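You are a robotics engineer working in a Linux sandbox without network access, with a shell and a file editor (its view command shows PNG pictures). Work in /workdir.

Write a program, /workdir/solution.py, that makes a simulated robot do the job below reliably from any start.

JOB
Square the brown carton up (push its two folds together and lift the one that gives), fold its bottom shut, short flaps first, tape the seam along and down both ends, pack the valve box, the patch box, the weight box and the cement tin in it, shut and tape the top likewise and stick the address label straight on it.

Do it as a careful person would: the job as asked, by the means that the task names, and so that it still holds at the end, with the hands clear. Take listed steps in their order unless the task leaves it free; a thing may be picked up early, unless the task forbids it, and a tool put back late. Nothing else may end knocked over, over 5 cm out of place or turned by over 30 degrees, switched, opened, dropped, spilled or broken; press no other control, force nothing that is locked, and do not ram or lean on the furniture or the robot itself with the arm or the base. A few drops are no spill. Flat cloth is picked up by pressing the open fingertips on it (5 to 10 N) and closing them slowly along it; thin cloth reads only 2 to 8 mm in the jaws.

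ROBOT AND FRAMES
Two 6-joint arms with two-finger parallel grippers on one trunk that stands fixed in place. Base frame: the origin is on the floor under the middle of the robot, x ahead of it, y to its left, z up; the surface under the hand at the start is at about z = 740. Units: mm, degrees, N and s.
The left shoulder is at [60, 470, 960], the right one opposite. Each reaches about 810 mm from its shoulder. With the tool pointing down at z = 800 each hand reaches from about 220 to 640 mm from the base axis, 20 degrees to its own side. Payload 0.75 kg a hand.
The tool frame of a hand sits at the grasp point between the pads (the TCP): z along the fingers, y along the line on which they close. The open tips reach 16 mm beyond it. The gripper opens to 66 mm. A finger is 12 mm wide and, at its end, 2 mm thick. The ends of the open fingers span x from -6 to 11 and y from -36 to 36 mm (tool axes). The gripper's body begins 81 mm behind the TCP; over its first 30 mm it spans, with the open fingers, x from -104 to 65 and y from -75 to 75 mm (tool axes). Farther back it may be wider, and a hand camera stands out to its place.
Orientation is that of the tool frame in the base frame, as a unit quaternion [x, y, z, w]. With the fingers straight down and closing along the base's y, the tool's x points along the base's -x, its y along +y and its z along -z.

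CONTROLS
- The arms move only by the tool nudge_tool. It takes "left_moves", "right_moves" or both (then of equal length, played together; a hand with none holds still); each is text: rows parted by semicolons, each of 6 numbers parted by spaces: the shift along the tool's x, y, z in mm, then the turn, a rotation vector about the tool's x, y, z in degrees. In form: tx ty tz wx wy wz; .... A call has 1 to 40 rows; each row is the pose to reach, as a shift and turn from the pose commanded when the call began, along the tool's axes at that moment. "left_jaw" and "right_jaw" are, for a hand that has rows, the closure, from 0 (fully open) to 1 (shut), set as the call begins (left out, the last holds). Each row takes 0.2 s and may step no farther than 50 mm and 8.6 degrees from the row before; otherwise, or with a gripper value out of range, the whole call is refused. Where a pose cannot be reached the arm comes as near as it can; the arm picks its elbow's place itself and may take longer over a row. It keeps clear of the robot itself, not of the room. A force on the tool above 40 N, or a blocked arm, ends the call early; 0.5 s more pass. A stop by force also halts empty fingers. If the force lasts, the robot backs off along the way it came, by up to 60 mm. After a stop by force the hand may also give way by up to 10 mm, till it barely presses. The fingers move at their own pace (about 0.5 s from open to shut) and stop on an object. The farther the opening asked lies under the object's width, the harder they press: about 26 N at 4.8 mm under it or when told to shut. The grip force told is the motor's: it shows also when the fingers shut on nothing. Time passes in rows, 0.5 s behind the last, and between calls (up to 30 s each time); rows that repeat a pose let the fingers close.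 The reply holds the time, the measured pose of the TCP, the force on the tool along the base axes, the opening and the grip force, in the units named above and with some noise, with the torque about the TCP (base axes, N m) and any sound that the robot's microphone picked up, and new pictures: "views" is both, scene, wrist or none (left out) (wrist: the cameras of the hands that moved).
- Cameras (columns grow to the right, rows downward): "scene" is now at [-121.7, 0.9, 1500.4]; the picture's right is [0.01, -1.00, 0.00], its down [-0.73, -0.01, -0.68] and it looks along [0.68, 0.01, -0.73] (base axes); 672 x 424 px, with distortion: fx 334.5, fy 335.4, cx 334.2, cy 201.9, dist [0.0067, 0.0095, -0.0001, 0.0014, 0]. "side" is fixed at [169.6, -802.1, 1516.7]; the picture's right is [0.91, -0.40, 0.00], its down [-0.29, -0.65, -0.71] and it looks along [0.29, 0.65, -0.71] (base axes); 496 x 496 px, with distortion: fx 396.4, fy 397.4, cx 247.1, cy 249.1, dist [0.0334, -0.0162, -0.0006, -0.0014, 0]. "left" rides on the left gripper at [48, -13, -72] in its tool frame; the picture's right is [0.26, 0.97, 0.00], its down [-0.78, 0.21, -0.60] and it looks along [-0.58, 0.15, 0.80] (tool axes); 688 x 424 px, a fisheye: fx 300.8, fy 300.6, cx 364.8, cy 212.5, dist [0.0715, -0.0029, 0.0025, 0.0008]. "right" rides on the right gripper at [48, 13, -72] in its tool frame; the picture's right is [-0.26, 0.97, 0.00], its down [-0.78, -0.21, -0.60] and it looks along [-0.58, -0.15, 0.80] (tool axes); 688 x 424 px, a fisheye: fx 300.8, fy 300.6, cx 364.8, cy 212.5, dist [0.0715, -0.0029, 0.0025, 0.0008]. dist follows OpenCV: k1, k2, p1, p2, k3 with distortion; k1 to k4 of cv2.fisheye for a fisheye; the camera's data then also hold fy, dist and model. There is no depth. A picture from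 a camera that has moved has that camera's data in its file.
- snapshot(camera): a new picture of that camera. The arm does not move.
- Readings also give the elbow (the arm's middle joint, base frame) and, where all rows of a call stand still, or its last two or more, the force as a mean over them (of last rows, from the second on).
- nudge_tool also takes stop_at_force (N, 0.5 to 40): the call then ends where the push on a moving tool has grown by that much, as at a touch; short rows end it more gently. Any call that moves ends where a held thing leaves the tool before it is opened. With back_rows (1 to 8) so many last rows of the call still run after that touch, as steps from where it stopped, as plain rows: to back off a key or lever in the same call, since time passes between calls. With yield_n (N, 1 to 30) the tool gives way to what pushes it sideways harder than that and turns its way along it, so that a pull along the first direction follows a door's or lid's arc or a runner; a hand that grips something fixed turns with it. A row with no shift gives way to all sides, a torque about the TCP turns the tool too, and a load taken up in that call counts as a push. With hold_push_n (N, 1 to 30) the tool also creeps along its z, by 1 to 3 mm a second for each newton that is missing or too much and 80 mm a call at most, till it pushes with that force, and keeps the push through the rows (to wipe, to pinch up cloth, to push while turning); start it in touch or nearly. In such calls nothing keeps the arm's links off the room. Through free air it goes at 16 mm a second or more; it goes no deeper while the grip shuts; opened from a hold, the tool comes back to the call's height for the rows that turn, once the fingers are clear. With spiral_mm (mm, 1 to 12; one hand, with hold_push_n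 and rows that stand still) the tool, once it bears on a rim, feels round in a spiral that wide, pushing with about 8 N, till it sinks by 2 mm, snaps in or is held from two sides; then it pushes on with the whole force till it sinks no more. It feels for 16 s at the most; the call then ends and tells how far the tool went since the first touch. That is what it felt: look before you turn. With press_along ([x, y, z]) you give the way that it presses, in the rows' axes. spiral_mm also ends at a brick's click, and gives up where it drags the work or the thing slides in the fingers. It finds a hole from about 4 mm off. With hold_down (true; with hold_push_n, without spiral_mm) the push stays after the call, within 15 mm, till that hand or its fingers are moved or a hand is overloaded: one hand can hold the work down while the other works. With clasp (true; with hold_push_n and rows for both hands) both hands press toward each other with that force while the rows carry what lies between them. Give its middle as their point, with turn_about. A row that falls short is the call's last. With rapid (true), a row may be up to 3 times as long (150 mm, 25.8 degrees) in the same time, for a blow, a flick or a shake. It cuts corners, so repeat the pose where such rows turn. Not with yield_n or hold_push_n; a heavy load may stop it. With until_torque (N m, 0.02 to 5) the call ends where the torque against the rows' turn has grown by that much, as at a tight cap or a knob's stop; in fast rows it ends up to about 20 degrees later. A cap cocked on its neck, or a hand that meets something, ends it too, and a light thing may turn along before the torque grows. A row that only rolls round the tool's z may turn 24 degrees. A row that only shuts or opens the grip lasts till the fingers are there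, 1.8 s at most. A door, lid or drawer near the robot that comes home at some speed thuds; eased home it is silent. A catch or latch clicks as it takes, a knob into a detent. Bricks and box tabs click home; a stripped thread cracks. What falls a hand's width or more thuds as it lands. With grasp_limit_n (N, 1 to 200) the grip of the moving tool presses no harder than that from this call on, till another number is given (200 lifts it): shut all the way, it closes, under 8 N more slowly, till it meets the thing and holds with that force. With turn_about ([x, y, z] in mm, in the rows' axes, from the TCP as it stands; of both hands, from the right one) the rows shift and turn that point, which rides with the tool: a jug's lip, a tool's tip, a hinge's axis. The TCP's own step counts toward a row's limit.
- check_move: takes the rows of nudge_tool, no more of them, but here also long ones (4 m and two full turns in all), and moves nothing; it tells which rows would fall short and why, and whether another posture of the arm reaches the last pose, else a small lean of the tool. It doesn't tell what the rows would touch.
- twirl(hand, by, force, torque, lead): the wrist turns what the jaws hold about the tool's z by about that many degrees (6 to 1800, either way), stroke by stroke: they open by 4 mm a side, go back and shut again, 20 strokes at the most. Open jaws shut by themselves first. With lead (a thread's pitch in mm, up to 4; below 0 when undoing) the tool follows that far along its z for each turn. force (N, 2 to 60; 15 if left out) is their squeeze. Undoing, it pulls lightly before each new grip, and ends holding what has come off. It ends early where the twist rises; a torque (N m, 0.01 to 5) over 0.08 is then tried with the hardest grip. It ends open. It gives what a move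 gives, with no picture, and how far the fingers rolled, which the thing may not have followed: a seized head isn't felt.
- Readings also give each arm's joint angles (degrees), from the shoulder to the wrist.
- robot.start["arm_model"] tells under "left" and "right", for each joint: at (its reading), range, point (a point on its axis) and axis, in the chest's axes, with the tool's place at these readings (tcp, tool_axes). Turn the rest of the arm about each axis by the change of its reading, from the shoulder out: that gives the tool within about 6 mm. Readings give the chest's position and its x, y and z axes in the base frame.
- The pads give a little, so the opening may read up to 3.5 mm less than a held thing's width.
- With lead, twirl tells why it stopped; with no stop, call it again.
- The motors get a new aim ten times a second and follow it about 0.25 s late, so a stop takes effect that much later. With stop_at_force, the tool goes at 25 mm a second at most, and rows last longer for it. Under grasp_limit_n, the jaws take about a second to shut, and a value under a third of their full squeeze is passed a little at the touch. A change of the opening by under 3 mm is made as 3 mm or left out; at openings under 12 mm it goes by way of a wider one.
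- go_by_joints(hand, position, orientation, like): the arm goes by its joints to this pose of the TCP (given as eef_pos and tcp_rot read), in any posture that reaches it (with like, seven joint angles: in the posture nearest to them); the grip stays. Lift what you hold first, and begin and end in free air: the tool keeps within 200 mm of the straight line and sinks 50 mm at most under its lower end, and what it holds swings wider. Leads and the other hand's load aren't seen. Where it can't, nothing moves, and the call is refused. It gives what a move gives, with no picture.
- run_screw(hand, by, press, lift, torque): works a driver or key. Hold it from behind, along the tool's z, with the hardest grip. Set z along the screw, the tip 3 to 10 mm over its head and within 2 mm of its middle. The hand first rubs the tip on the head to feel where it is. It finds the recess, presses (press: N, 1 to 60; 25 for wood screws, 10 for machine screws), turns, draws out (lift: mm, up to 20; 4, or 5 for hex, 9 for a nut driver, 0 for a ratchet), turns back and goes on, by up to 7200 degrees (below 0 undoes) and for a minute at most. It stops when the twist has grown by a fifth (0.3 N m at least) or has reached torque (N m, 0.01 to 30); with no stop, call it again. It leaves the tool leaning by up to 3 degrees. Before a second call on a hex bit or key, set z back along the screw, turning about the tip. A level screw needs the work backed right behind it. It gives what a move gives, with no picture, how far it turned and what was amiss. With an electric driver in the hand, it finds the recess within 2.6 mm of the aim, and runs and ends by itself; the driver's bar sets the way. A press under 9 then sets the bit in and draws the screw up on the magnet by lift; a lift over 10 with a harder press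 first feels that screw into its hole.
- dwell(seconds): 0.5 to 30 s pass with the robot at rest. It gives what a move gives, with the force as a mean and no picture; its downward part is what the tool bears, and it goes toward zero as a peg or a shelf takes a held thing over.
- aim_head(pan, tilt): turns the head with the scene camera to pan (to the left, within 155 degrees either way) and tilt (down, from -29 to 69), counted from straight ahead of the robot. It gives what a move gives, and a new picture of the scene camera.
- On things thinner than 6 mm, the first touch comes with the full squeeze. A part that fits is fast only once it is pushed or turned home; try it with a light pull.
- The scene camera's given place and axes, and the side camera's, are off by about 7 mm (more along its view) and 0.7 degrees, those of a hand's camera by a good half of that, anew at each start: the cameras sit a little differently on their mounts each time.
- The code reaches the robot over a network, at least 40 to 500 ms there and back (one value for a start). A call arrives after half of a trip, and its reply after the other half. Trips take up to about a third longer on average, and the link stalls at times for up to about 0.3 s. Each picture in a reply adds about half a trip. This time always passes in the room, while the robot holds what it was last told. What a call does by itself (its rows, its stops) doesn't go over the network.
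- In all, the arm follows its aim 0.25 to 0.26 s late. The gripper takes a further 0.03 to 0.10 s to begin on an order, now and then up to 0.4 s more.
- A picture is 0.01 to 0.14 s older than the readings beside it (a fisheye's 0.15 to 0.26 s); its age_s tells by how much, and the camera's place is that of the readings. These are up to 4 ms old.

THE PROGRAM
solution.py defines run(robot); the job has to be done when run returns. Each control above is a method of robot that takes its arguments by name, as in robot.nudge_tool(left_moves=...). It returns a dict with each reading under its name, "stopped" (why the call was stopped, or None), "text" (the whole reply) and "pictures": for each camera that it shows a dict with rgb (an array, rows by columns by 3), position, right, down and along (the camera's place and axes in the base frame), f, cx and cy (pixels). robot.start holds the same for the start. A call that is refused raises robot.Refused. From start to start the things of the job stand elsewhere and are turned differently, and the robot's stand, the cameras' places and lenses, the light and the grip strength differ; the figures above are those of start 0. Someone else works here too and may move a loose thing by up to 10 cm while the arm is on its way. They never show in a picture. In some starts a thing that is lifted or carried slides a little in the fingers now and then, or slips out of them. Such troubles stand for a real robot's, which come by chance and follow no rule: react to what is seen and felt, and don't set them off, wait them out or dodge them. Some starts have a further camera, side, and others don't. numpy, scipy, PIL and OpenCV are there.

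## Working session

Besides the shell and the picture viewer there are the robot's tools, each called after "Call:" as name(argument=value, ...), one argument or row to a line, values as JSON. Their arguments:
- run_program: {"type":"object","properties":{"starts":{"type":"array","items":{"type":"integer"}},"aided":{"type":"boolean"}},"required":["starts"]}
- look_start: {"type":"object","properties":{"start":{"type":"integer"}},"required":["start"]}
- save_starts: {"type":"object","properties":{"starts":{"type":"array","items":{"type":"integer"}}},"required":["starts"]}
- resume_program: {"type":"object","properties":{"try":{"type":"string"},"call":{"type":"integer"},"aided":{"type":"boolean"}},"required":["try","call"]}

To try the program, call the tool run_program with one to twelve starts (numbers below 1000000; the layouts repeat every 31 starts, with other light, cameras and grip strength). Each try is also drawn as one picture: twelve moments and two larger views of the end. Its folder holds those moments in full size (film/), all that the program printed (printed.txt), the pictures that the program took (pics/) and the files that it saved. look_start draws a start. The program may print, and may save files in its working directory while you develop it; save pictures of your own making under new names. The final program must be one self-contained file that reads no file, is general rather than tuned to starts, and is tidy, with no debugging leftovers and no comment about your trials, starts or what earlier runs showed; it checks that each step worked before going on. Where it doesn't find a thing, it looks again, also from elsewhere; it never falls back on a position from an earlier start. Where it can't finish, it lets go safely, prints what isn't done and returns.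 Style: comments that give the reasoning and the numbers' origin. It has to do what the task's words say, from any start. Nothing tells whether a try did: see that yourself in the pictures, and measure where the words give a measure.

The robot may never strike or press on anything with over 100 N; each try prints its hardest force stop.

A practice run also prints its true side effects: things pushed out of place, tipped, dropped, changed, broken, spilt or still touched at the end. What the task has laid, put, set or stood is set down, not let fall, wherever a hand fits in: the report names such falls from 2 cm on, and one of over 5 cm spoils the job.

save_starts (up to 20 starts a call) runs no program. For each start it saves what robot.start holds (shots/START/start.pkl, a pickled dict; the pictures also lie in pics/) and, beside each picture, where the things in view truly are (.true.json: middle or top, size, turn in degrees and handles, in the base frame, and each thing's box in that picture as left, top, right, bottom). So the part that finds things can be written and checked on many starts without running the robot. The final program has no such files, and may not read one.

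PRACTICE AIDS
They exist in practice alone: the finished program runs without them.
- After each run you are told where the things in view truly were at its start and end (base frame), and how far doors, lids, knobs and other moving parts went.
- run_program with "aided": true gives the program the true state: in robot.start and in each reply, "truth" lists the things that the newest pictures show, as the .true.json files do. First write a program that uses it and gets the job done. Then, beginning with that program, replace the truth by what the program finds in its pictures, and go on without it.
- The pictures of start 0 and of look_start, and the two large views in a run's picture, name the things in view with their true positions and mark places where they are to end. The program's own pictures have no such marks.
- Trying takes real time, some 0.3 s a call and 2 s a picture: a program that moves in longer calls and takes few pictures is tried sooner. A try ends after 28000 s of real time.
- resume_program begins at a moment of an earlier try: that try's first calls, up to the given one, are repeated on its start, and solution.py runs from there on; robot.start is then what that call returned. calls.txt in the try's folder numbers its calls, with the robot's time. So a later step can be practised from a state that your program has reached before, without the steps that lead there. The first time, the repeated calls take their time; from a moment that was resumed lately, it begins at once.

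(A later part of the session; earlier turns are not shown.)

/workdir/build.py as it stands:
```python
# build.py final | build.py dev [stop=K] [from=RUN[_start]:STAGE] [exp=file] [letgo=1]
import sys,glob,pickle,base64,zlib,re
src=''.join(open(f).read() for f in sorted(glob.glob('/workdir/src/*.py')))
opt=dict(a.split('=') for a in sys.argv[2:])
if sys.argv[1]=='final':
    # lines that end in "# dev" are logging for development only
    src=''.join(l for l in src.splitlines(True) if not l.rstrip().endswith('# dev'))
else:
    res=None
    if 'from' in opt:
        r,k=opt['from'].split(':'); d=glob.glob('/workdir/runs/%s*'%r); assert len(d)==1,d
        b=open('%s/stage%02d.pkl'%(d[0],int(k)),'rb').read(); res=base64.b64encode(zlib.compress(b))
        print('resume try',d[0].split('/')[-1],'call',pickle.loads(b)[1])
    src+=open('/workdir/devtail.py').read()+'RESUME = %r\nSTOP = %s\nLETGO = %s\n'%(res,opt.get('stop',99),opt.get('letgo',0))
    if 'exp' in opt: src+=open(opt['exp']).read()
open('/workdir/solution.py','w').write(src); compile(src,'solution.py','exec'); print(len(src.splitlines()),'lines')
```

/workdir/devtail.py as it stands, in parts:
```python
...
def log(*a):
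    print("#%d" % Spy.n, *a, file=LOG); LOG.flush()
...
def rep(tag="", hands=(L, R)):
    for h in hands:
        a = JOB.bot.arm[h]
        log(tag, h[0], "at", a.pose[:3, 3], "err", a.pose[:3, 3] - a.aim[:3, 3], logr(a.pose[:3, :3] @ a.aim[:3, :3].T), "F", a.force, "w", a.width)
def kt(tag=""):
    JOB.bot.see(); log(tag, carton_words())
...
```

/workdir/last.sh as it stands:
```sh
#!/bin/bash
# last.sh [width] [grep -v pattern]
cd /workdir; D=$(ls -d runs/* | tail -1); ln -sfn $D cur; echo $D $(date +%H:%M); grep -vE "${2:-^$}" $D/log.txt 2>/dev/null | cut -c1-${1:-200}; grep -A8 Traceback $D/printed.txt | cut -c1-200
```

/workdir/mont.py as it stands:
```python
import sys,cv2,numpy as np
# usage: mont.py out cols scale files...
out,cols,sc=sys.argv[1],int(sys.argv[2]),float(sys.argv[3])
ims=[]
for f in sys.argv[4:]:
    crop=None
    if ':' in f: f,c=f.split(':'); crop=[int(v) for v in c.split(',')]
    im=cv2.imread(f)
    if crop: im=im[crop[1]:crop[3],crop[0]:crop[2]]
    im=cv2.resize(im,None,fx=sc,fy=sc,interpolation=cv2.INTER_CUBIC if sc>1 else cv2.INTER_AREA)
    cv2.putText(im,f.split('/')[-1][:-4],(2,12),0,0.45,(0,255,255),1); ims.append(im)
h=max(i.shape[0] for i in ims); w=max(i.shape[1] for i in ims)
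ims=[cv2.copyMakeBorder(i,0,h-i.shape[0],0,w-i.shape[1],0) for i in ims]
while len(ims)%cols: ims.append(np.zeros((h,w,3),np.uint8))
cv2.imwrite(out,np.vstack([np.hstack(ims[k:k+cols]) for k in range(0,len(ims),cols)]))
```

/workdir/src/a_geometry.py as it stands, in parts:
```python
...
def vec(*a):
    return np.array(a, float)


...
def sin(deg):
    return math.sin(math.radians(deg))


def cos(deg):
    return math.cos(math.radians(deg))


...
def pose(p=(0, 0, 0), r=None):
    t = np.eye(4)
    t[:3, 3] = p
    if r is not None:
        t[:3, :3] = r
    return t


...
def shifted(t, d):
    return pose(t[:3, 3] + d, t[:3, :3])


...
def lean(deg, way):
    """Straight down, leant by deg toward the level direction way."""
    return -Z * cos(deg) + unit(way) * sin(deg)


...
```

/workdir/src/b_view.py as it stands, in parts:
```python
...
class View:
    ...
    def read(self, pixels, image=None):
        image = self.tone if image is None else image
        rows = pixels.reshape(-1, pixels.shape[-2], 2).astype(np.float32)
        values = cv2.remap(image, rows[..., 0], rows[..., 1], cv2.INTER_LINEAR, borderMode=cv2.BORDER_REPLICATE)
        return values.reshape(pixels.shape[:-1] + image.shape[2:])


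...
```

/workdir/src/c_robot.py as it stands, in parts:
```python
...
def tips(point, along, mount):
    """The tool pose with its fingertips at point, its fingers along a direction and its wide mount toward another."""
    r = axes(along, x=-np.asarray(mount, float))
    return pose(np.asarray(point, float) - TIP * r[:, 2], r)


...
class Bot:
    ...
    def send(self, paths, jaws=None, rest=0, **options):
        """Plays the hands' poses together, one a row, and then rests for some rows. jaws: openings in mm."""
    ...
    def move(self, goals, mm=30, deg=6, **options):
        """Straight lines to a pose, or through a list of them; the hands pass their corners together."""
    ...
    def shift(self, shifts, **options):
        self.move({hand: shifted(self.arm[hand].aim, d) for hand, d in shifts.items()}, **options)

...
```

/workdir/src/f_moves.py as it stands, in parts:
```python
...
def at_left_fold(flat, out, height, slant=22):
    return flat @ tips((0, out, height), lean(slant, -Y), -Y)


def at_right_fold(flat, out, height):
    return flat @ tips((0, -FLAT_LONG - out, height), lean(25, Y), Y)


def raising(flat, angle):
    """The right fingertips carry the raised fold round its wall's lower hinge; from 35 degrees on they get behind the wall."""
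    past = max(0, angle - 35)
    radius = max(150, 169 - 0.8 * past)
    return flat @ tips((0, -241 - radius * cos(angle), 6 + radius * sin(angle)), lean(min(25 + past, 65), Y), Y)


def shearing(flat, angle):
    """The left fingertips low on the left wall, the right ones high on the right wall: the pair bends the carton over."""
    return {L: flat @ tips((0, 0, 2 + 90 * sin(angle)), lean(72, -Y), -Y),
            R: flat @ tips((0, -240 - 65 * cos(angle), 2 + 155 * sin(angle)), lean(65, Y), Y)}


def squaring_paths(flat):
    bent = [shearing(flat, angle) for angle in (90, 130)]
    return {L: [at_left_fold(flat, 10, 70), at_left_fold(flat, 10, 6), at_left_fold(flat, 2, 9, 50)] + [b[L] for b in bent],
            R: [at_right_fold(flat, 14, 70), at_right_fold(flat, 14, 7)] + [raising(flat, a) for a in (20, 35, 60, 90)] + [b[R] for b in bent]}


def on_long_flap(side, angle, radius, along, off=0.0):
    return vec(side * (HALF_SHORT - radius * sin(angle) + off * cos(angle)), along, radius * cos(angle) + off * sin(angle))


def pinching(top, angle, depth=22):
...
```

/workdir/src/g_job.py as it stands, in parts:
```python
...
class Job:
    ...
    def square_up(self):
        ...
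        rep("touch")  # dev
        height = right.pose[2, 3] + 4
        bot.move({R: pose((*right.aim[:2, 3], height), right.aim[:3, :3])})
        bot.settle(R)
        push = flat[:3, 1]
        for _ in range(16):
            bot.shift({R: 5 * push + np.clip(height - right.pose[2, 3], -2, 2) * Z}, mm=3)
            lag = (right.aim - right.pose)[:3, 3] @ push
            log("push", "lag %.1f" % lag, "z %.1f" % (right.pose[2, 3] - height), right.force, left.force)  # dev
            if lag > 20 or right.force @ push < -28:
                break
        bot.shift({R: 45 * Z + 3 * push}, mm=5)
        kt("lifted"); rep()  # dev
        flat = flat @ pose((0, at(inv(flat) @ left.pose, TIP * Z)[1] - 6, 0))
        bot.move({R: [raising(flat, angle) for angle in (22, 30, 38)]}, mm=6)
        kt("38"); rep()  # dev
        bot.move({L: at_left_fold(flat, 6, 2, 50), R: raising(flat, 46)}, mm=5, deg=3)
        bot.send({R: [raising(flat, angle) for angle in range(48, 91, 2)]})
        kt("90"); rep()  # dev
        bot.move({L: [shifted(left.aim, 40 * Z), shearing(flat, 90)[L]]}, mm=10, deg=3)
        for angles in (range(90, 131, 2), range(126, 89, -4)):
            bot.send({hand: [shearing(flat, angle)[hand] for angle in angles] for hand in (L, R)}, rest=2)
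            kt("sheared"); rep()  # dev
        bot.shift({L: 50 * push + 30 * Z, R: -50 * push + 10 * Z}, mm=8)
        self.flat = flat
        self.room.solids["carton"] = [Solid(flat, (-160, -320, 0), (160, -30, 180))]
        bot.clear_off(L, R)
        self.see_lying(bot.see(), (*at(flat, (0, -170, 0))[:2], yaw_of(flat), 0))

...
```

Call:
resume_program(
  try="067_start0",
  call=61,
  aided=true,
)

```text
start 0: the program ran to its end; ended at 177 s after 38 calls; force stops 1, the hardest at 40 N; side effects: depot carton is still touched; depot carton right is still touched; depot carton left is still touched; depot carton back is still touched; picture: runs/071_start0/film.png
truly, at the start (base frame, mm): brown carton middle [440.0, -215.0, 742.0], turned -90.0 degrees; valve box middle [290.0, -31.0, 761.0], turned -102.0 degrees; brown carton inside top [395.0, -215.0, 828.0], turned -90.0 degrees; patch box middle [338.0, 147.0, 756.0], turned -21.0 degrees; weight box middle [435.0, 77.0, 757.0], turned 72.0 degrees; cement tin middle [445.0, 0.0, 766.0], turned -90.0 degrees; address label middle [555.0, 30.0, 815.0], turned -90.0 degrees; brown carton back wall middle [440.0, -385.0, 752.0], turned to 178.0 degrees (shut 90.0, open 0.0); brown carton back top flap middle [534.0, -385.0, 752.0], turned to 0.0 degrees (shut 90.0, open 0.0); brown carton right wall middle [440.0, -420.0, 745.0], turned to 2.0 degrees (shut 90.0, open 0.0); brown carton right top flap middle [530.0, -420.0, 745.0], turned to -0.0 degrees (shut 90.0, open 0.0); brown carton back bottom flap middle [346.0, -385.0, 752.0], turned to 0.0 degrees (shut 90.0, open 0.0); brown carton front top flap middle [534.0, -215.0, 742.0], turned to 0.0 degrees (shut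 90.0, open 0.0); brown carton right bottom flap middle [350.0, -420.0, 745.0], turned to -0.0 degrees (shut 90.0, open 0.0); brown carton left wall middle [440.0, -180.0, 749.0], turned to 2.0 degrees (shut 90.0, open 0.0); brown carton left top flap middle [530.0, -180.0, 749.0], turned to 0.0 degrees (shut 90.0, open 0.0)
truly, at the end (base frame, mm): brown carton middle [383.0, -146.0, 823.0], turned -92.0 degrees; valve box middle [287.0, 257.0, 761.0], turned -89.0 degrees; brown carton inside top [338.0, -121.0, 906.0], turned -92.0 degrees; patch box middle [338.0, 147.0, 756.0], turned -21.0 degrees; weight box middle [435.0, 77.0, 757.0], turned 72.0 degrees; cement tin middle [513.0, 143.0, 766.0], turned -91.0 degrees; address label middle [555.0, 30.0, 815.0], turned -90.0 degrees; brown carton right wall middle [377.0, -318.0, 920.0], turned to 33.5 degrees (shut 90.0, open 0.0); brown carton back wall middle [379.0, -256.0, 955.0], turned to 146.5 degrees (shut 90.0, open 0.0); brown carton right top flap middle [467.0, -320.0, 921.0], turned to -0.1 degrees (shut 90.0, open 0.0); brown carton left wall middle [384.0, -84.0, 858.0], turned to 33.5 degrees (shut 90.0, open 0.0); brown carton right bottom flap middle [287.0, -315.0, 920.0], turned to -0.0 degrees (shut 90.0, open 0.0); brown carton back top flap middle [473.0, -258.0, 955.0], turned to 0.4 degrees (shut 90.0, open 0.0); brown carton left top flap middle [474.0, -86.0, 859.0], turned to 0.0 degrees (shut 90.0, open 0.0); brown carton left bottom flap middle [294.0, -81.0, 857.0], turned to 0.0 degrees (shut 90.0, open 0.0); brown carton back bottom flap middle [285.0, -253.0, 955.0], turned to 0.0 degrees (shut 90.0, open 0.0)
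truly, parts that move: brown carton back wall turns from 90 (shut) to 0 (open) degrees: 178 at the start, 135.5 to 178 on the way, 146.5 at the end; brown carton back top flap turns from 90 (shut) to 0 (open) degrees: 0 at the start, 0 to 0.4 on the way, 0.4 at the end; brown carton right wall turns from 90 (shut) to 0 (open) degrees: 2 at the start, 2 to 44.5 on the way, 33.5 at the end; brown carton right top flap turns from 90 (shut) to 0 (open) degrees: -0 at the start, -0.1 to -0 on the way, -0.1 at the end; brown carton back bottom flap turns from 90 (shut) to 0 (open) degrees: 0 at the start, 0 to 0 on the way, 0 at the end; brown carton front top flap turns from 90 (shut) to 0 (open) degrees: 0 at the start, 0 to 0 on the way, 0 at the end; brown carton right bottom flap turns from 90 (shut) to 0 (open) degrees: -0 at the start, -0 to -0 on the way, -0 at the end; brown carton left wall turns from 90 (shut) to 0 (open) degrees: 2 at the start, 2 to 44.5 on the way, 33.5 at the end
FAILED 3 square_up Trouble('a move was stopped: stopped in row 17 (left hand): the force on the tool passed its limit at 40 N (the readings are from after the stop); the commanded pose is now the measured one')
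```

```bash
cd /workdir && ./last.sh 200
```

```text
runs/071_start0 03:02
#64 flat [450.2 -98.3  -1.1] 0.70 no carton in truth
#64 margin -198.0 80.01125608141909 1.0780544115045578
#69 flat [394.5 -61.1  -0.8] 0.65 no carton in truth
#69 margin 1.9767778085290075 14.582786405871769 0.8021895490297568
#74 flat [383.3 -58.8  -0.6] 0.68 no carton in truth
#74 margin 12.44412155034124 3.5455887390514063 0.5908780560947684
#74 === done 2 slide_flat cpu 1 t None
#79 touch l at [384.2 -45.2 757.4] err [ 0.7 -2.4  6.5] [-0.3 -0.1 -0. ] F [-10.8  17.1  14.8] w 65.2
#79 touch r at [ 378.1 -492.1  758.9] err [-0.8 -1.6  7.4] [ 0.4  0.  -1. ] F [-17.6  -1.2  34.8] w 66.0
#82 push lag 2.0 z -0.7 [ 2.5 -1.8  5. ] [-9.  15.2 13. ]
#83 push lag 0.6 z -1.3 [ 6.4 -3.1 -6.2] [-9.  13.9 13.3]
#84 push lag 1.0 z -1.2 [ 6.8 -4.  -7.3] [-8.8 13.5 12.8]
#85 push lag 1.2 z 0.1 [ 9.5 -4.7 -7.4] [-7.6 13.  12.4]
#86 push lag 6.3 z 0.3 [10.1 -9.7 -7.4] [-7.4 14.2 11.7]
#87 push lag 10.9 z 0.6 [  8.9 -15.8  -6.7] [-8.7 12.9 13.9]
#88 push lag 15.6 z 1.1 [  9.1 -22.2  -5.3] [-7.9 12.9 14. ]
#89 push lag 19.6 z 0.8 [  0.9 -26.6   3.1] [-8.1 13.8 15.7]
#90 push lag 23.5 z 0.6 [  2.7 -30.5   9.2] [-6.2 15.5 16.3]
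#92 lifted K [ 376.7 -249.6  769.2] yaw -0.7 l_z 0.00 h_z 0.00 th 17 lb=0 rb=0 lt=0 rt=0 ft=0 kt=0
#92  l at [387.  -44.2 756.9] err [ 3.5 -1.4  6.1] [-0.4 -0.1  0. ] F [-5.  13.4 15.2] w 66.0
#92  r at [ 382.8 -461.9  808.5] err [  3.4 -19.3   2.3] [-2.1 -1.2 -1.2] F [ -1.6 -21.   -3.8] w 66.0
#94 38 K [ 376.9 -239.7  797.2] yaw -0.7 l_z -0.04 h_z 0.00 th 32 lb=0 rb=0 lt=0 rt=0 ft=0 kt=0
#94  l at [387.4 -44.7 757.5] err [ 3.9 -1.9  6.7] [-0.5 -0.2  0. ] F [-4.9 11.7 15.8] w 66.0
#94  r at [ 381.9 -442.5  862.5] err [ 2.4 -6.4 -0.2] [-0.6 -0.1 -0.8] F [ 1.8 -5.3 -6.4] w 66.0
#97 90 K [ 380.  -196.9  872.3] yaw 0.0 l_z -0.41 h_z 0.00 th 35 lb=0 rb=0 kb=0 lt=0 rt=0 kt=0
#97  l at [388.4 -34.2 757.4] err [4.8 3.8 5.1] [-0.6 -0.   0.6] F [-0.9  5.9 10.9] w 65.8
#97  r at [ 380.2 -313.6  901.2] err [-0.6 -1.8 -1.6] [-0.3  0.   0.1] F [10.2 -3.2 -6.6] w 66.0
#99 nudge_tool stopped in row 17 (left hand): the force on the tool passed its limit at 40 N (the readings are from after the stop); the commanded pose is now the measured one 
#99 FAILED 3 square_up Trouble('a move was stopped: stopped in row 17 (left hand): the force on the tool passed its limit at 40 N (the readings are from after the stop); the commanded pose is now the 
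```

```bash
cd /workdir && grep -l "130" exp[0-9].py exp1[0-4].py; for f in exp2.py exp3.py exp4.py exp5.py; do echo "== $f"; cat $f; done | cut -c1-220; ls runs | head -30 | tr '\n' ' '
```

```text
== exp2.py
def run(robot):
    b = Bot(robot)
    b.call("aim_head", pan=-5, tilt=55)
    yl, yr = 107, -303
    tl = tipat((393, yl + 28, 746), lean(22, -Y), Y)
    tr = tipat((391, yr - 18, 746), lean(25, Y), -Y)
    b.goto({L: shifted(tl, 120 * Z), R: shifted(tr, 120 * Z)})
    b.move({L: shifted(tl, 20 * Z), R: shifted(tr, 20 * Z)}, fix=1); b.rep()
    for k in range(8):
        b.move({L: shifted(b.cmd[L], -4 * Z), R: shifted(b.cmd[R], -4 * Z)}); b.rep("down")
    zt = b.pose[R][2, 3]
    b.move({L: shifted(b.cmd[L], 4 * Z)})
    y0 = tr[1, 3]
    for h in (0, 3, 5, 7):
        t = pose((tr[0, 3], y0, zt + h), tr[:3, :3])
        b.move({R: t}, mm=8, fix=2); b.rep("h%d" % h, [R])
        for k in range(14):
            dz = np.clip(zt + h - b.pose[R][2, 3], -2, 2)
            b.move({R: shifted(b.cmd[R], 6 * Y + dz * Z)}, mm=3)
            if b.o["right_ft_force"][1] < -24 or b.o["stopped"]: break
        b.call("snapshot", camera="right"); b.rep("pushed"); b.carton()
        y0 = b.pose[R][1, 3] - 10
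        c = b.cmd[R].copy()
        b.move({R: shifted(c, 45 * Z + 3 * Y)}, mm=5, views="scene"); b.rep("lifted", [R]); b.carton()
        if b.T.get("brown carton left wall", {}).get("now", 2) > 4: break
        b.move({R: c}, mm=8)
== exp3.py
def run(robot):
    b = Bot(robot, **RES)
    b.call("snapshot", camera="side")
    c = b.cmd[R].copy()
    for k in range(1, 6):
        b.move({R: shifted(c, vec(0, -30 * k, -2 * k * k))}, mm=5); state(b); b.rep("back", [R]); b.carton()
    b.call("dwell", seconds=10); state(b); b.carton()
== exp4.py
def run(robot):
    b = Bot(robot)
    b.call("aim_head", pan=-25, tilt=45)
    G = gun_frame(dict(centre=[464,-573,769],yaw=5)); H = gun_grip(50, -225)
    g = G @ H
    b.goto({L: tipat((400, -30, 900), lean(25, -Y), Y), R: shifted(g, 110 * Z)}, right_jaw=0.25)
    b.move({R: shifted(g, 40 * Z)}, fix=1, views="wrist"); b.rep("above", [R])
    b.move({R: g}, mm=10, fix=1, views="wrist"); b.rep("at", [R])
    b.jaw(R, 0); b.rep("shut", [R])
    b.move({R: shifted(b.cmd[R], 60 * Z)}, mm=8, views="scene"); b.rep("lift", [R]); b.tru("red tape gun")
    b.move({R: shifted(b.cmd[R], 120 * Z)}, mm=15, views="scene"); b.rep("lift", [R]); b.tru("red tape gun")
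    b.goto({R: gun_at((520, -400, 900), 60) @ H}, views="scene"); b.rep("up", [R]); b.tru("red tape gun")
    b.move({R: gun_at((520, -230, 800), 60) @ H, L: tipat((400, -75, 752), lean(30, -Y), Y)}, fix=1, views="both"); b.rep("over"); b.tru("red tape gun")
    b.call("snapshot", camera="side")
== exp5.py
def run(robot):
    b = Bot(robot, **RES)
    H = gun_grip(59, -225)
    def g(p, a, tag, mm=10, views=None, **kw):
        b.move({R: gun_at(p, a) @ H}, mm=mm, deg=4, views=views, **kw); b.rep(tag, [R])
        if views: b.tru("red tape gun", "brown carton")
    b.move({L: tipat((420, 0, 900), lean(30, -Y), Y)})
    b.move({L: tipat((420, 150, 950), lean(30, -Y), Y)})
    for a in (80, 45):
        g((480, -143, 800), a, "over")
        g((480, -143, 760), a, "down")
        g((480, -143, 738), a, "down", mm=4)
        b.call("snapshot", camera="side");b.tru("red tape gun", "brown carton")
        for x in (450, 420, 390):
            g((x, -143, 738), a, "pull")
        b.call("snapshot", camera="side"); b.tru("red tape gun", "brown carton")
        g((380, -143, 810), a, "up"); b.call("snapshot", camera="side")
003_start0 004_start0 005_start15 006_start15 007_start15 008_start8 009_start8 010_start8 011_start8 012_start8 013_start15 014_start15 015_start15 016_start15 017_start15 018_start15 019_start8 020_start8 021_start8 022_start8 023_start8 024_start8 025_start8 026_start8 027_start8 028_start8 029_start8 030_start8 031_start8 032_start8 
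```

```bash
cd /workdir && python3 mont.py v/a.png 2 1.6 cur/s092_scene.png:200,80,600,300 cur/s094_scene.png:200,80,600,300 cur/s097_scene.png:200,80,600,300 cur/film/11*.png:200,80,600,300
```

```text
[ WARN:0@0.025] global loadsave.cpp:275 findDecoder imread_('cur/film/11*.png'): can't open/read file: check file path/integrity
Traceback (most recent call last):
  File "/workdir/mont.py", line 9, in <module>
    if crop: im=im[crop[1]:crop[3],crop[0]:crop[2]]
                ~~^^^^^^^^^^^^^^^^^^^^^^^^^^^^^^^^^
TypeError: 'NoneType' object is not subscriptable
```

View /workdir/v/a.png

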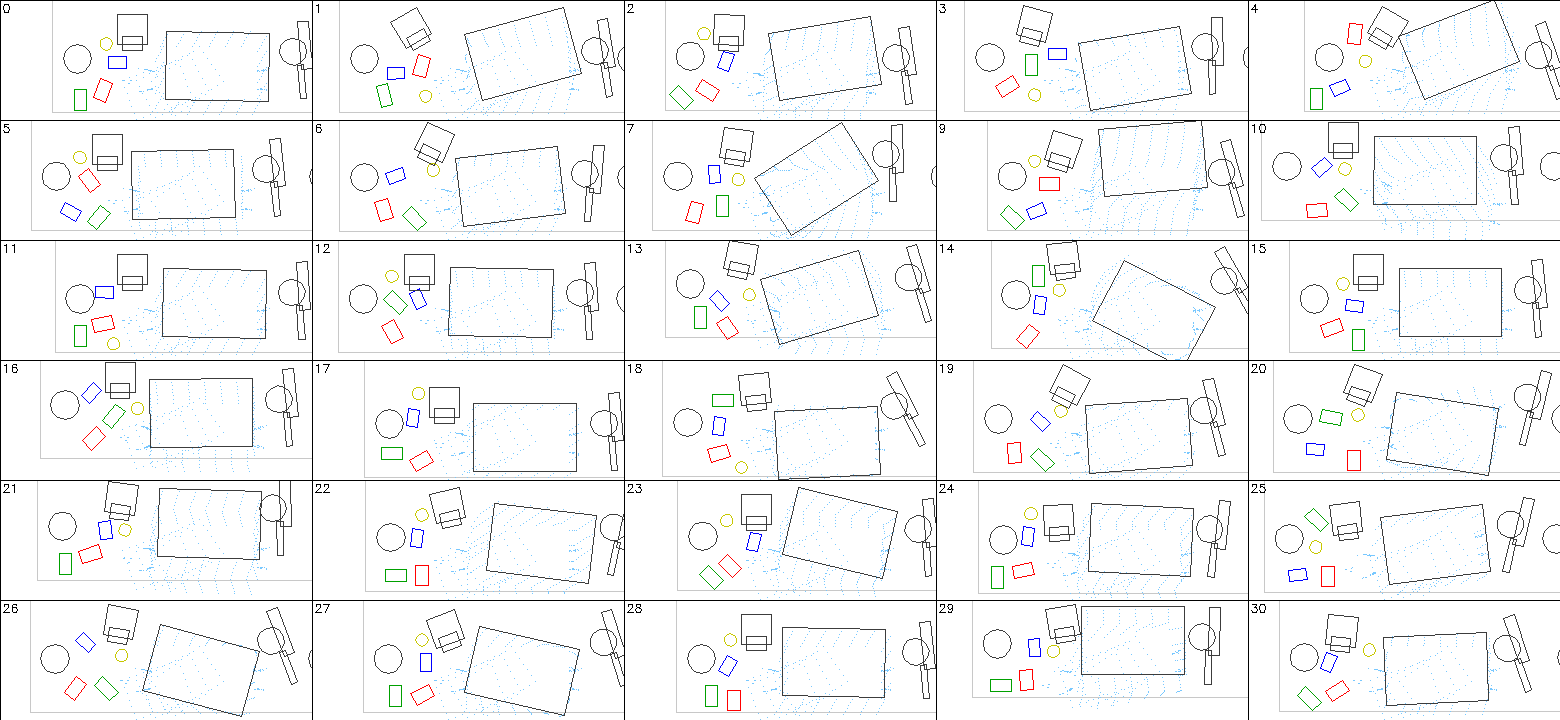

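```bash
cd /workdir && python3 mont.py v/a.png 3 1.3 cur/s092_scene.png:200,80,600,300 cur/s094_scene.png:200,80,600,300 cur/s097_scene.png:200,80,600,300; for r in 009 010 011 012 019 020; do echo "== $r"; sed -n '/^def run/,$p' runs/${r}_*/solution.py | cut -c1-200; done
```

```text
== 009
def run(robot):
    b = Bot(robot, **RES)
    B = vec(400, -107, 743)
    def C(a, r=170): return B + r * vec(0, -math.cos(math.radians(a)), math.sin(math.radians(a)))
    def tip(a, r=172, ln=25): return tipat(C(a, r), lean(ln, Y), -Y)
    b.move({R: shifted(b.cmd[R], vec(0, 0, 18))}, mm=5)
    for a in (25, 30, 35): b.move({R: shifted(tip(a), vec(0, 3, 5))}, mm=6)
    state(b); b.rep("35"); b.carton()
    b.move({R: shifted(b.cmd[R], vec(0, -40, 0))}, mm=6); state(b); b.rep("free", [R]); b.carton()
    b.call("dwell", seconds=10); state(b); b.carton()
    # left hand leans far over, so that the wall can rise
    b.move({L: shifted(b.cmd[L], vec(0, 0, 120))})
    b.call("snapshot", camera="side")
== 010
def run(robot):
    b = Bot(robot, **RES)
    b.move({L: shifted(b.cmd[L], vec(0, 10, 20))}, mm=5)
    b.move({L: shifted(b.cmd[L], vec(0, 150, 150))}); state(b); b.carton()
    B = vec(405, -107, 743)
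    def C(a, r=170): return B + r * vec(0, -math.cos(math.radians(a)), math.sin(math.radians(a)))
    def tip(a, r=160): return tipat(C(a, r), lean(min(25 + (a - 35) * 1.0, 70), Y), -Y)
    a0 = 35
    for a1 in (60, 90, 110, 130):
        for a in range(a0, a1 + 1, 5): b.move({R: shifted(tip(a, max(150, 175 - (a - 35))), vec(0, 0, 8))}, mm=10)
        state(b); b.rep("at %d" % a1, [R]); b.carton()
        a0 = a1
        if a1 >= 90:
            b.send({R: [shifted(tip(a, 150), vec(0, 0, 8)) for a in range(a1, 58, -3)]}); b.call("dwell", seconds=3); state(b); b.carton(); a0 = 60
    b.call("snapshot", camera="side")
== 011
def run(robot):
    b = Bot(robot, **RES)
    b.move({L: tipat((395, 131, 750), lean(50, -Y), Y)}, mm=4, deg=2); state(b); b.rep(); b.carton()
    B = vec(405, -110, 743)
    def C(a, r=170): return B + r * vec(0, -math.cos(math.radians(a)), math.sin(math.radians(a)))
    def tip(a): return shifted(tipat(C(a, max(150, 175 - (a - 35))), lean(min(25 + (a - 35) * 1.0, 70), Y), -Y), 5 * Z)
    a0 = 37
    for a1 in (60, 90, 105, 120):
        b.send({R: [tip(a) for a in range(a0, a1 + 1, 2)]})
        state(b); b.rep("at %d" % a1, [R]); b.carton()
        a0 = a1
        if a1 >= 90:
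            b.send({R: [tip(a) for a in range(a1, 58, -3)]}); b.call("dwell", seconds=3); state(b); b.carton(); a0 = 60
    b.call("snapshot", camera="side")
== 012
def run(robot):
    b = Bot(robot, **RES)
    b.call("snapshot", camera="side")
    c = b.cmd[R].copy()
    for k in range(1, 6):
        b.move({R: shifted(c, vec(0, -30 * k, -2 * k * k))}, mm=5); state(b); b.rep("back", [R]); b.carton()
    b.call("dwell", seconds=10); state(b); b.carton()
== 019
def run(robot):
    b = Bot(robot, **RES)
    def hands(th, rl=90, rr=155, yl=128):
        s, c = math.sin(math.radians(th)), math.cos(math.radians(th))
        return {L: tipat((412, yl, 742 + rl * s), lean(72, -Y), Y), R: tipat((415, yl - 240 - (rr - rl) * c, 742 + rr * s), lean(65, Y), -Y)}
    t = hands(90)
    b.move({L: shifted(b.cmd[L], 40 * Z)}, mm=10)
    b.move({L: t[L]}, mm=10, deg=3); state(b); b.rep("L up"); b.carton()
    for th in (90, 100, 110, 120, 130):
        b.move(hands(th), mm=5, fix=1); state(b); b.rep("th %d" % th); b.carton()
    b.call("snapshot", camera="side")
    for th in (110, 90):
        b.move(hands(th), mm=5); state(b); b.carton()
    b.move({L: shifted(b.cmd[L], 50 * Y + 20 * Z), R: shifted(b.cmd[R], -50 * Y)}, mm=6); state(b); b.carton()
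    b.call("dwell", seconds=10); state(b); b.carton()
== 020
def run(robot):
    b = Bot(robot, **RES)
    b.move({R: shifted(b.cmd[R], -40 * Y)}, mm=8)
    K = kt(b)
    b.move(clasp_poses(K, Z, Y, 25, 145), mm=15, fix=1); b.rep("pre"); K = kt(b)
    err = {h: b.cmd[h] @ inv(t) for h, t in clasp_poses(K, Z, Y, 25, 145).items()}
    b.move(clasp_poses(K, Z, Y, 25, 124), mm=4); b.rep("touch"); kt(b)
    b.move(clasp_poses(K, Z, Y, 25, 110), mm=3); b.rep("clasp"); kt(b)
    K1 = shifted(K, vec(-20, 0, 120))
    b.move(clasp_poses(K1, Z, Y, 25, 110), mm=10); b.rep("lift"); kt(b)
    K1 = pose((400, -60, 945), np.column_stack([Y, Z, X]))
    b.move(clasp_poses(K1, Z, Y, 0, 110), mm=10, deg=3); b.rep("level"); kt(b)
    for a in (30, 60, 90):
        K2 = turned(K1, rot(Y, a), K1[:3, 3])
        b.move(clasp_poses(K2, Z, Y, 0, 110), mm=10, deg=4); b.rep("roll"); kt(b)
    b.call("snapshot", camera="side")
    for z in (895, 885, 878):
        K3 = pose((400, -60, z), K2[:3, :3])
        b.move(clasp_poses(K3, Z, Y, 0, 110), mm=8); b.rep("down"); kt(b)
    b.move(clasp_poses(K3, Z, Y, 0, 160), mm=5); b.rep("open"); kt(b)
    b.call("snapshot", camera="side")
```

View /workdir/v/a.png

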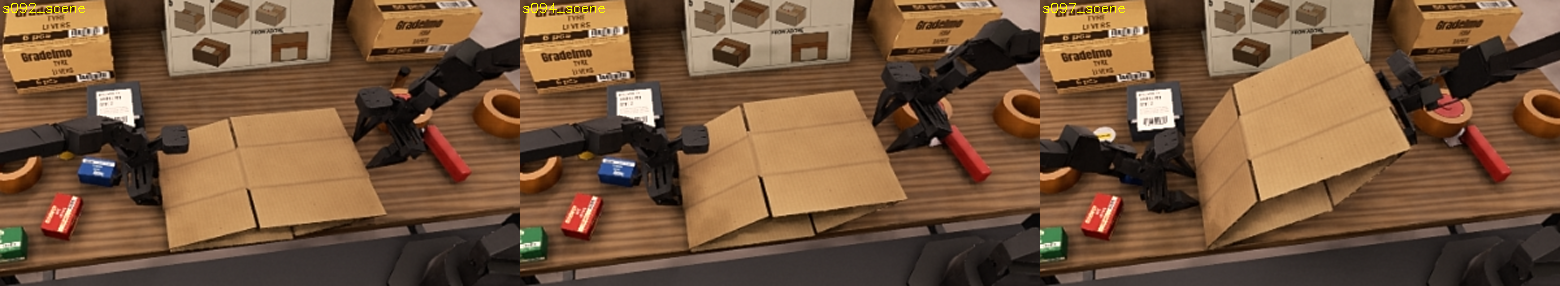

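```bash
cd /workdir && for r in 008 009 010 011 019; do echo "== $r"; head -2 runs/${r}_*/calls.txt | cut -c1-100;  cut -c1-190 runs/${r}_*/log.txt | tail -16 | sed 's/[A-Za-z]*[tb]f=0//g'; done
```

```text
== 008
1 1.5 s aim_head
2 5.2 s nudge_tool
#12 down l at [394.7 140.1 759.6] err [ 6.2 -1.  17.8] [-0.8 -0.9  0.4] F [-10.6, 11.9, 26.6] w 63.7 0.2
#12 down r at [ 389.8 -327.7  753.9] err [ 1.9  4.4 12.3] [ 1.5 -0.7  0.1] F [-13.3, -9.9, 28.3] w 63.0 0.0
#16 h0 r at [ 390.8 -327.8  754.6] err [-4.   5.8  2.2] [1.5 0.1 0.2] F [-8.0, -1.0, 3.5] w 66.0 0.0
  #26 ['taken']
#26 pushed l at [394.5 140.6 759.6] err [ 6.  -0.5 13.8] [-0.5 -1.3 -0.6] F None w None None
#26 pushed r at [ 400.4 -291.5  754.4] err [  5.6 -11.9   7.1] [ 0.7 -1.3  0.1] F None w None None
    #26 carton C[399, 8, 742] y-93 t0  Kw=178[391, -161, 752]    lw=2[401, 43, 749]   rw=2[390, -197, 746]
#27 lifted r at [ 395.  -288.5  781.4] err [  0.2 -11.9 -10.9] [-0.3  0.2  0.8] F [2.9, -15.2, -9.5] w 65.7 0.1
    #27 carton C[397, 9, 751] y-93 t4  Kw=178[387, -159, 774]    lw=2[399, 44, 755]   rw=2[385, -195, 770]
#31 h3 r at [ 388.6 -304.6  754.9] err [-3.8  5.4 -6.2] [1.1 1.2 0.3] F [8.1, 1.5, -7.7] w 66.0 0.1
  #39 ['taken']
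#39 pushed l at [398.2 143.2 759.6] err [ 9.7  2.1 13.8] [-0.5 -1.6 -0.5] F None w None None
#39 pushed r at [ 396.2 -287.   758.9] err [  3.8 -19.   -1.7] [-0.5 -1.3  1.5] F None w None None
    #39 carton C[407, 13, 742] y-90 t0  Kw=178[407, -157, 752]    lw=2[407, 48, 749]   rw=2[408, -192, 745]
#40 lifted r at [ 392.9 -281.2  794.8] err [  0.5 -16.2 -10.8] [-0.8  0.1  0.9] F [-1.9, -20.3, -6.6] w 65.7 0.1
    #40 carton C[406, 13, 742] y-91 t0  Kw=165[404, -151, 789]    lw=14[406, 52, 767]   rw=14[404, -190, 764]
== 009
1 1.5 s aim_head
2 5.2 s nudge_tool
#45 35 l at [399.1 144.8 759.8] err [10.6  3.7 14. ] [-0.5 -1.5 -0.2] F [-2.8, 12.3, 20.1] w 66.0 0.2
#45 35 r at [ 396.7 -255.2  851.3] err [-3.3 -3.5 -9.9] [-0.2  1.3  0.1] F [-0.4, -4.8, -7.9] w 66.0 0.1
    #45 carton C[408, 13, 742] y-90 t0   Kw=143[408, -123, 848]     lw=36[408, 66, 796] 
#47 free r at [ 399.  -288.6  854.7] err [-1.   3.1 -6.5] [0.4 0.9 0. ] F [11.5, 4.6, -6.4] w 66.0 0.1
    #47 carton C[409, 12, 742] y-90 t0   Kw=177[409, -158, 752]     lw=2[409, 47, 749]
    #49 carton C[409, 12, 742] y-90 t0   Kw=177[409, -158, 752]     lw=2[409, 47, 749]
== 010
1 1.5 s aim_head
2 5.2 s nudge_tool
    #48 carton C[400, 33, 742] y-92 t0   Kw=176[393, -136, 756]   rw=3[392, -172, 747]
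#55 at 60 r at [ 408.  -193.8  897.6] err [3.  0.5 6.4] [ 0.7 -0.9 -0.2] F [1.1, 0.6, 4.7] w 66.0 0.1
    #55 carton C[400, 33, 742] y-92 t0   Kw=176[393, -136, 756]   rw=3[392, -172, 747]
#63 at 90 r at [ 401.8 -123.7  912.4] err [-3.2 -1.7  5.9] [ 0.8 -0.2  0.2] F [-8.8, -5.4, 3.0] w 66.0 0.1
    #63 carton C[400, 33, 742] y-92 t0   Kw=176[393, -136, 756]    rw=3[392, -172, 747]
    #66 carton C[400, 33, 742] y-92 t0   Kw=176[393, -136, 756]   rw=3[392, -172, 747]
#78 at 110 r at [403.6 -72.1 902.3] err [-1.4 -1.4  4.9] [ 0.5 -0.1  0.2] F [-9.1, -7.0, 4.2] w 66.0 0.1
    #78 carton C[400, 33, 742] y-92 t0   Kw=176[393, -136, 756]  lw=3[401, 68, 751]   rw=3[392, -172, 747]
    #81 carton C[400, 33, 742] y-92 t0   Kw=176[393, -136, 756]   rw=3[392, -172, 747]
#97 at 130 r at [404.  -25.9 877.4] err [-1.  -0.3  6. ] [ 0.5 -0.1  0.2] F [-8.6, -7.6, 5.4] w 66.0 0.0
    #97 carton C[400, 33, 742] y-92 t0   Kw=176[393, -136, 756]     lw=3[401, 68, 751] rw=3[392, -172, 747]
    #100 carton C[400, 33, 742] y-92 t0   Kw=176[393, -136, 756]   rw=3[392, -172, 747]
== 011
1 1.5 s aim_head
2 5.2 s nudge_tool
#47  l at [401.9 139.8 769.7] err [ 6.9 -3.5  9.4] [-0.4 -0.7  0.7] F [2.6, -2.9, 9.1] w 66.0 0.0
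#47  r at [ 397.1 -253.3  853.3] err [-2.9 -1.6 -7.9] [-0.1  1.3 -0.1] F [1.0, -1.9, -7.0] w 66.0 0.1
    #47 carton C[408, 19, 747] y-91 t3 Kw=148[405, -122, 846]     lw=31[409, 70, 793]   rw=31[404, -172, 800]
#49 at 60 r at [ 410.2 -204.8  894.2] err [ 5.2 -5.   6.3] [ 0.1 -1.3 -0.2] F [2.7, -6.3, 5.0] w 66.0 0.1
    #49 carton C[415, 19, 746] y-89 t2 Kw=123[417, -70, 894]     lw=56[414, 96, 817]   rw=56[419, -147, 823]
#51 at 90 r at [ 404.5 -126.5  909.9] err [-0.5 -1.5  6.4] [ 0.9 -0.2  0. ] F [-8.9, -7.8, 3.8] w 66.0 0.1
    #51 carton C[418, 6, 742] y-88 t0  Kw=89[418, 8, 915]    lw=90[413, 129, 829]   rw=90[423, -115, 829]
    #54 carton C[413, 13, 742] y-90 t0  Kw=116[413, -62, 898]    lw=63[414, 97, 821]   rw=63[412, -146, 819]
#56 at 105 r at [ 414.2 -103.2  905.4] err [  9.2 -14.5   6.4] [ 0.4 -0.7 -1. ] F [-11.5, -28.4, 8.3] w 66.0 0.0
    #56 carton C[426, 9, 766] y-87 t12 Kw=91[424, 40, 937]     lw=88[418, 143, 827]   rw=88[432, -95, 876]
    #59 carton C[415, 13, 742] y-92 t0  Kw=116[412, -64, 897]    lw=63[418, 96, 820]   rw=63[410, -147, 819]
  #60 ['stops so far: 1, the hardest at 40 N', 'stopped in row 28 (right hand): the force on the tool passed its limit at 40 N (the readings are from after the stop); the commanded pose is n
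STOP stopped in row 28 (right hand): the force on the tool passed its limit at 40 N (the readings are from after the stop); the commanded pose is now the measured one
#61 at 120 r at [422.9 -95.  897.6] err [0. 0. 0.] [0. 0. 0.] F [4.6, 3.4, -1.8] w 66.0 0.0
    #61 carton C[437, 15, 759] y-87 t8  Kw=87[435, 49, 929]    lw=93[430, 153, 827]   rw=93[442, -88, 862]
== 019
1 1.5 s aim_head
2 5.2 s nudge_tool
#60 th 100 l at [414.3 144.6 834.8] err [ 3.8  4.1 -2.4] [ 0.7 -0.3 -0.1] F [1.6, 2.5, 0.1] w 66.0 0.0
#60 th 100 r at [ 413.7 -114.6  902.5] err [ 0.  -2.9  5.7] [ 0.9  0.1 -0.1] F [-8.4, -9.1, 5.2] w 66.0 0.1
    #60 carton C[434, -15, 742] y-87 t0   Kw=77[432, 22, 911]    lw=102[426, 125, 826]   rw=102[439, -118, 827]
#63 th 110 l at [412.2 144.9 830.6] err [2.3 3.1 1.2] [ 0.7 -0.8 -0. ] F [-7.7, 5.7, 4.9] w 66.0 0.0
#63 th 110 r at [ 414.9 -104.4  894.9] err [ 0.1 -3.6  7.3] [ 0.9 -0.  -0.1] F [-9.2, -9.7, 5.4] w 66.0 0.1
    #63 carton C[434, -26, 742] y-87 t0   Kw=69[430, 34, 905]    lw=110[425, 125, 823]   rw=110[440, -118, 824]
#66 th 120 l at [413.4 144.8 824.1] err [ 1.4  4.1 -1.1] [ 1.  -0.2 -0.1] F [-10.4, 6.9, 5.8] w 66.0 0.0
#66 th 120 r at [414.3 -92.9 884.5] err [ 0.6 -1.5  6.9] [ 0.9  0.2 -0.5] F [-8.0, -8.5, 5.2] w 66.0 0.0
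    #66 carton C[432, -35, 745] y-85 t1   Kw=59[426, 47, 897]    lw=120[419, 127, 823]   rw=120[439, -115, 819]
#69 th 130 l at [412.4 144.7 815.7] err [ 0.6  3.5 -0.4] [ 0.9 -0.4 -0. ] F [-10.9, 7.0, 5.6] w 66.0 0.1
#69 th 130 r at [415.1 -83.9 868.6] err [ 0.4 -0.2  8.5] [ 1.  -0.  -0.3] F [-9.3, -7.5, 6.2] w 66.0 0.1
    #69 carton C[435, -49, 744] y-84 t1   Kw=49[424, 59, 879]   lw=130[417, 126, 814]   rw=130[442, -115, 810]
    #72 carton C[431, -49, 742] y-85 t0   Kw=60[423, 36, 893]   lw=120[416, 115, 816]   rw=120[438, -127, 818]
    #74 carton C[431, -49, 742] y-85 t0   Kw=68[425, 14, 903]   lw=111[417, 104, 822]   rw=111[439, -138, 823]
    #76 carton C[431, -49, 742] y-85 t0   Kw=85[430, -35, 915]   lw=94[419, 80, 828]   rw=94[442, -163, 829]
    #78 carton C[431, -49, 742] y-85 t0   Kw=85[430, -35, 915]   lw=94[419, 79, 828]   rw=94[442, -163, 829]
```

```bash
cd /workdir && python3 - <<'E'
f='src/f_moves.py'; s=open(f).read()
a=s.index("def raising"); b=s.index("def on_long_flap")
s=s[:a]+'''def raising(flat, angle):
    """The right fingers carry the raised fold round its wall's lower hinge.

    Only a push toward the other fold opens the carton without tipping it, so the fingers come upright and take the
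    fold on their sides. They aim some way into it, as the arm gives 1 mm for each newton."""
    along = lean(np.interp(angle, (15, 40, 60), (25, 0, -8)), Y)
    fold = vec(0, -241 - 170 * cos(angle) + np.interp(angle, (15, 40, 90), (19, 9, 3)), 5 + 170 * sin(angle))
    return flat @ tips(fold + np.interp(angle, (40, 80), (2, 18)) * along, along, Y)


def shearing(flat, angle):
    """The left fingertips low on the left wall, the right ones high on the right wall: the pair bends the carton over."""
    return {L: flat @ tips((0, 0, 2 + 90 * sin(angle)), lean(72, -Y), -Y),
            R: flat @ tips((0, -240 - 65 * cos(angle), 2 + 155 * sin(angle)), lean(5, Y), Y)}


def squaring_paths(flat):
    bent = [shearing(flat, angle) for angle in (90, 130)]
    return {L: [at_left_fold(flat, 10, 70), at_left_fold(flat, 10, 6), at_left_fold(flat, 2, 9, 50)] + [b[L] for b in bent],
            R: [at_right_fold(flat, 14, 70), at_right_fold(flat, 14, 7)] + [raising(flat, a) for a in (20, 40, 60, 90)] + [b[R] for b in bent]}


'''+s[b:]
open(f,'w').write(s)
f='src/g_job.py'; s=open(f).read()
s=s.replace("TIP * Z)[1] - 6, 0))","TIP * Z)[1], 0))")
s=s.replace('''        bot.move({R: [raising(flat, angle) for angle in (22, 30, 38)]}, mm=6)
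        kt("38"); rep()  # dev
        bot.move({L: at_left_fold(flat, 6, 2, 50), R: raising(flat, 46)}, mm=5, deg=3)
        bot.send({R: [raising(flat, angle) for angle in range(48, 91, 2)]})
        kt("90"); rep()  # dev
        bot.move({L: [shifted(left.aim, 40 * Z), shearing(flat, 90)[L]]}, mm=10, deg=3)
''','''        bot.move({R: [raising(flat, angle) for angle in (22, 30, 40, 48)]}, mm=6, deg=3)
        kt("48"); rep()  # dev
        bot.move({L: at_left_fold(flat, -3, 2, 50), R: raising(flat, 56)}, mm=5, deg=3)
        kt("56"); rep()  # dev
        bot.send({R: [raising(flat, angle) for angle in range(58, 87, 2)]})
        kt("86"); rep()  # dev
        bot.move({L: [shifted(left.aim, 40 * Z), shearing(flat, 90)[L]]}, mm=10, deg=3)
        kt("up"); rep()  # dev
''')
s=s.replace('''            log("push", "lag %.1f" % lag, "z %.1f" % (right.pose[2, 3] - height), right.force, left.force)  # dev
''','')
s=s.replace('''        bot.shift({R: 45 * Z + 3 * push}, mm=5)
''','''        log("push", "lag %.1f" % lag, "z %.1f" % (right.pose[2, 3] - height), right.force, left.force)  # dev
        bot.shift({R: 45 * Z + 3 * push}, mm=5)
''')
open(f,'w').write(s)
E
python3 build.py dev from=071:3
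```

```text
resume try 071_start0 call 74
1600 lines
```

Call:
resume_program(
  try="071_start0",
  call=74,
  aided=true,
)

```text
start 0: the program ran to its end; ended at 218 s after 51 calls; force stops 0; side effects: none; picture: runs/072_start0/film.png
truly, at the start (base frame, mm): brown carton middle [440.0, -215.0, 742.0], turned -90.0 degrees; valve box middle [290.0, -31.0, 761.0], turned -102.0 degrees; brown carton inside top [395.0, -215.0, 828.0], turned -90.0 degrees; patch box middle [338.0, 147.0, 756.0], turned -21.0 degrees; weight box middle [435.0, 77.0, 757.0], turned 72.0 degrees; cement tin middle [445.0, 0.0, 766.0], turned -90.0 degrees; address label middle [555.0, 30.0, 815.0], turned -90.0 degrees; brown carton back wall middle [440.0, -385.0, 752.0], turned to 178.0 degrees (shut 90.0, open 0.0); brown carton back top flap middle [534.0, -385.0, 752.0], turned to 0.0 degrees (shut 90.0, open 0.0); brown carton right wall middle [440.0, -420.0, 745.0], turned to 2.0 degrees (shut 90.0, open 0.0); brown carton right top flap middle [530.0, -420.0, 745.0], turned to -0.0 degrees (shut 90.0, open 0.0); brown carton back bottom flap middle [346.0, -385.0, 752.0], turned to 0.0 degrees (shut 90.0, open 0.0); brown carton front top flap middle [534.0, -215.0, 742.0], turned to 0.0 degrees (shut 90.0, open 0.0); brown carton right bottom flap middle [350.0, -420.0, 745.0], turned to -0.0 degrees (shut 90.0, open 0.0); brown carton left wall middle [440.0, -180.0, 749.0], turned to 2.0 degrees (shut 90.0, open 0.0); brown carton left top flap middle [530.0, -180.0, 749.0], turned to 0.0 degrees (shut 90.0, open 0.0)
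truly, at the end (base frame, mm): brown carton middle [369.0, -238.0, 742.0], turned -92.0 degrees; valve box middle [287.0, 257.0, 761.0], turned -89.0 degrees; brown carton inside top [325.0, -236.0, 828.0], turned -92.0 degrees; patch box middle [338.0, 147.0, 756.0], turned -21.0 degrees; weight box middle [435.0, 77.0, 757.0], turned 72.0 degrees; cement tin middle [513.0, 143.0, 766.0], turned -91.0 degrees; address label middle [555.0, 30.0, 815.0], turned -90.0 degrees; brown carton left wall middle [372.0, -147.0, 824.0], turned to 68.7 degrees (shut 90.0, open 0.0); brown carton left bottom flap middle [282.0, -144.0, 824.0], turned to 0.1 degrees (shut 90.0, open 0.0); brown carton left top flap middle [462.0, -150.0, 824.0], turned to -0.0 degrees (shut 90.0, open 0.0); brown carton back top flap middle [461.0, -302.0, 904.0], turned to 0.5 degrees (shut 90.0, open 0.0); label feeder middle [581.0, 30.0, 777.0], turned -90.0 degrees; brown carton back wall middle [367.0, -299.0, 904.0], turned to 111.3 degrees (shut 90.0, open 0.0); brown carton back bottom flap middle [273.0, -296.0, 904.0], turned to 0.1 degrees (shut 90.0, open 0.0); spare tape roll middle [470.0, 250.0, 764.0], turned -90.0 degrees; brown carton front bottom flap middle [275.0, -235.0, 742.0], turned to 0.3 degrees (shut 90.0, open 0.0)
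truly, parts that move: brown carton back wall turns from 90 (shut) to 0 (open) degrees: 178 at the start, 45 to 178 on the way, 111.3 at the end; brown carton back top flap turns from 90 (shut) to 0 (open) degrees: 0 at the start, 0 to 0.5 on the way, 0.5 at the end; brown carton right wall turns from 90 (shut) to 0 (open) degrees: 2 at the start, 2 to 135 on the way, 68.7 at the end; brown carton right top flap turns from 90 (shut) to 0 (open) degrees: -0 at the start, -0.1 to -0 on the way, -0.1 at the end; brown carton back bottom flap turns from 90 (shut) to 0 (open) degrees: 0 at the start, 0 to 0.1 on the way, 0.1 at the end; brown carton front top flap turns from 90 (shut) to 0 (open) degrees: 0 at the start, 0 to 1.4 on the way, 1.2 at the end; brown carton right bottom flap turns from 90 (shut) to 0 (open) degrees: -0 at the start, -0 to -0 on the way, 0 at the end; brown carton left wall turns from 90 (shut) to 0 (open) degrees: 2 at the start, 2 to 135 on the way, 68.7 at the end
```

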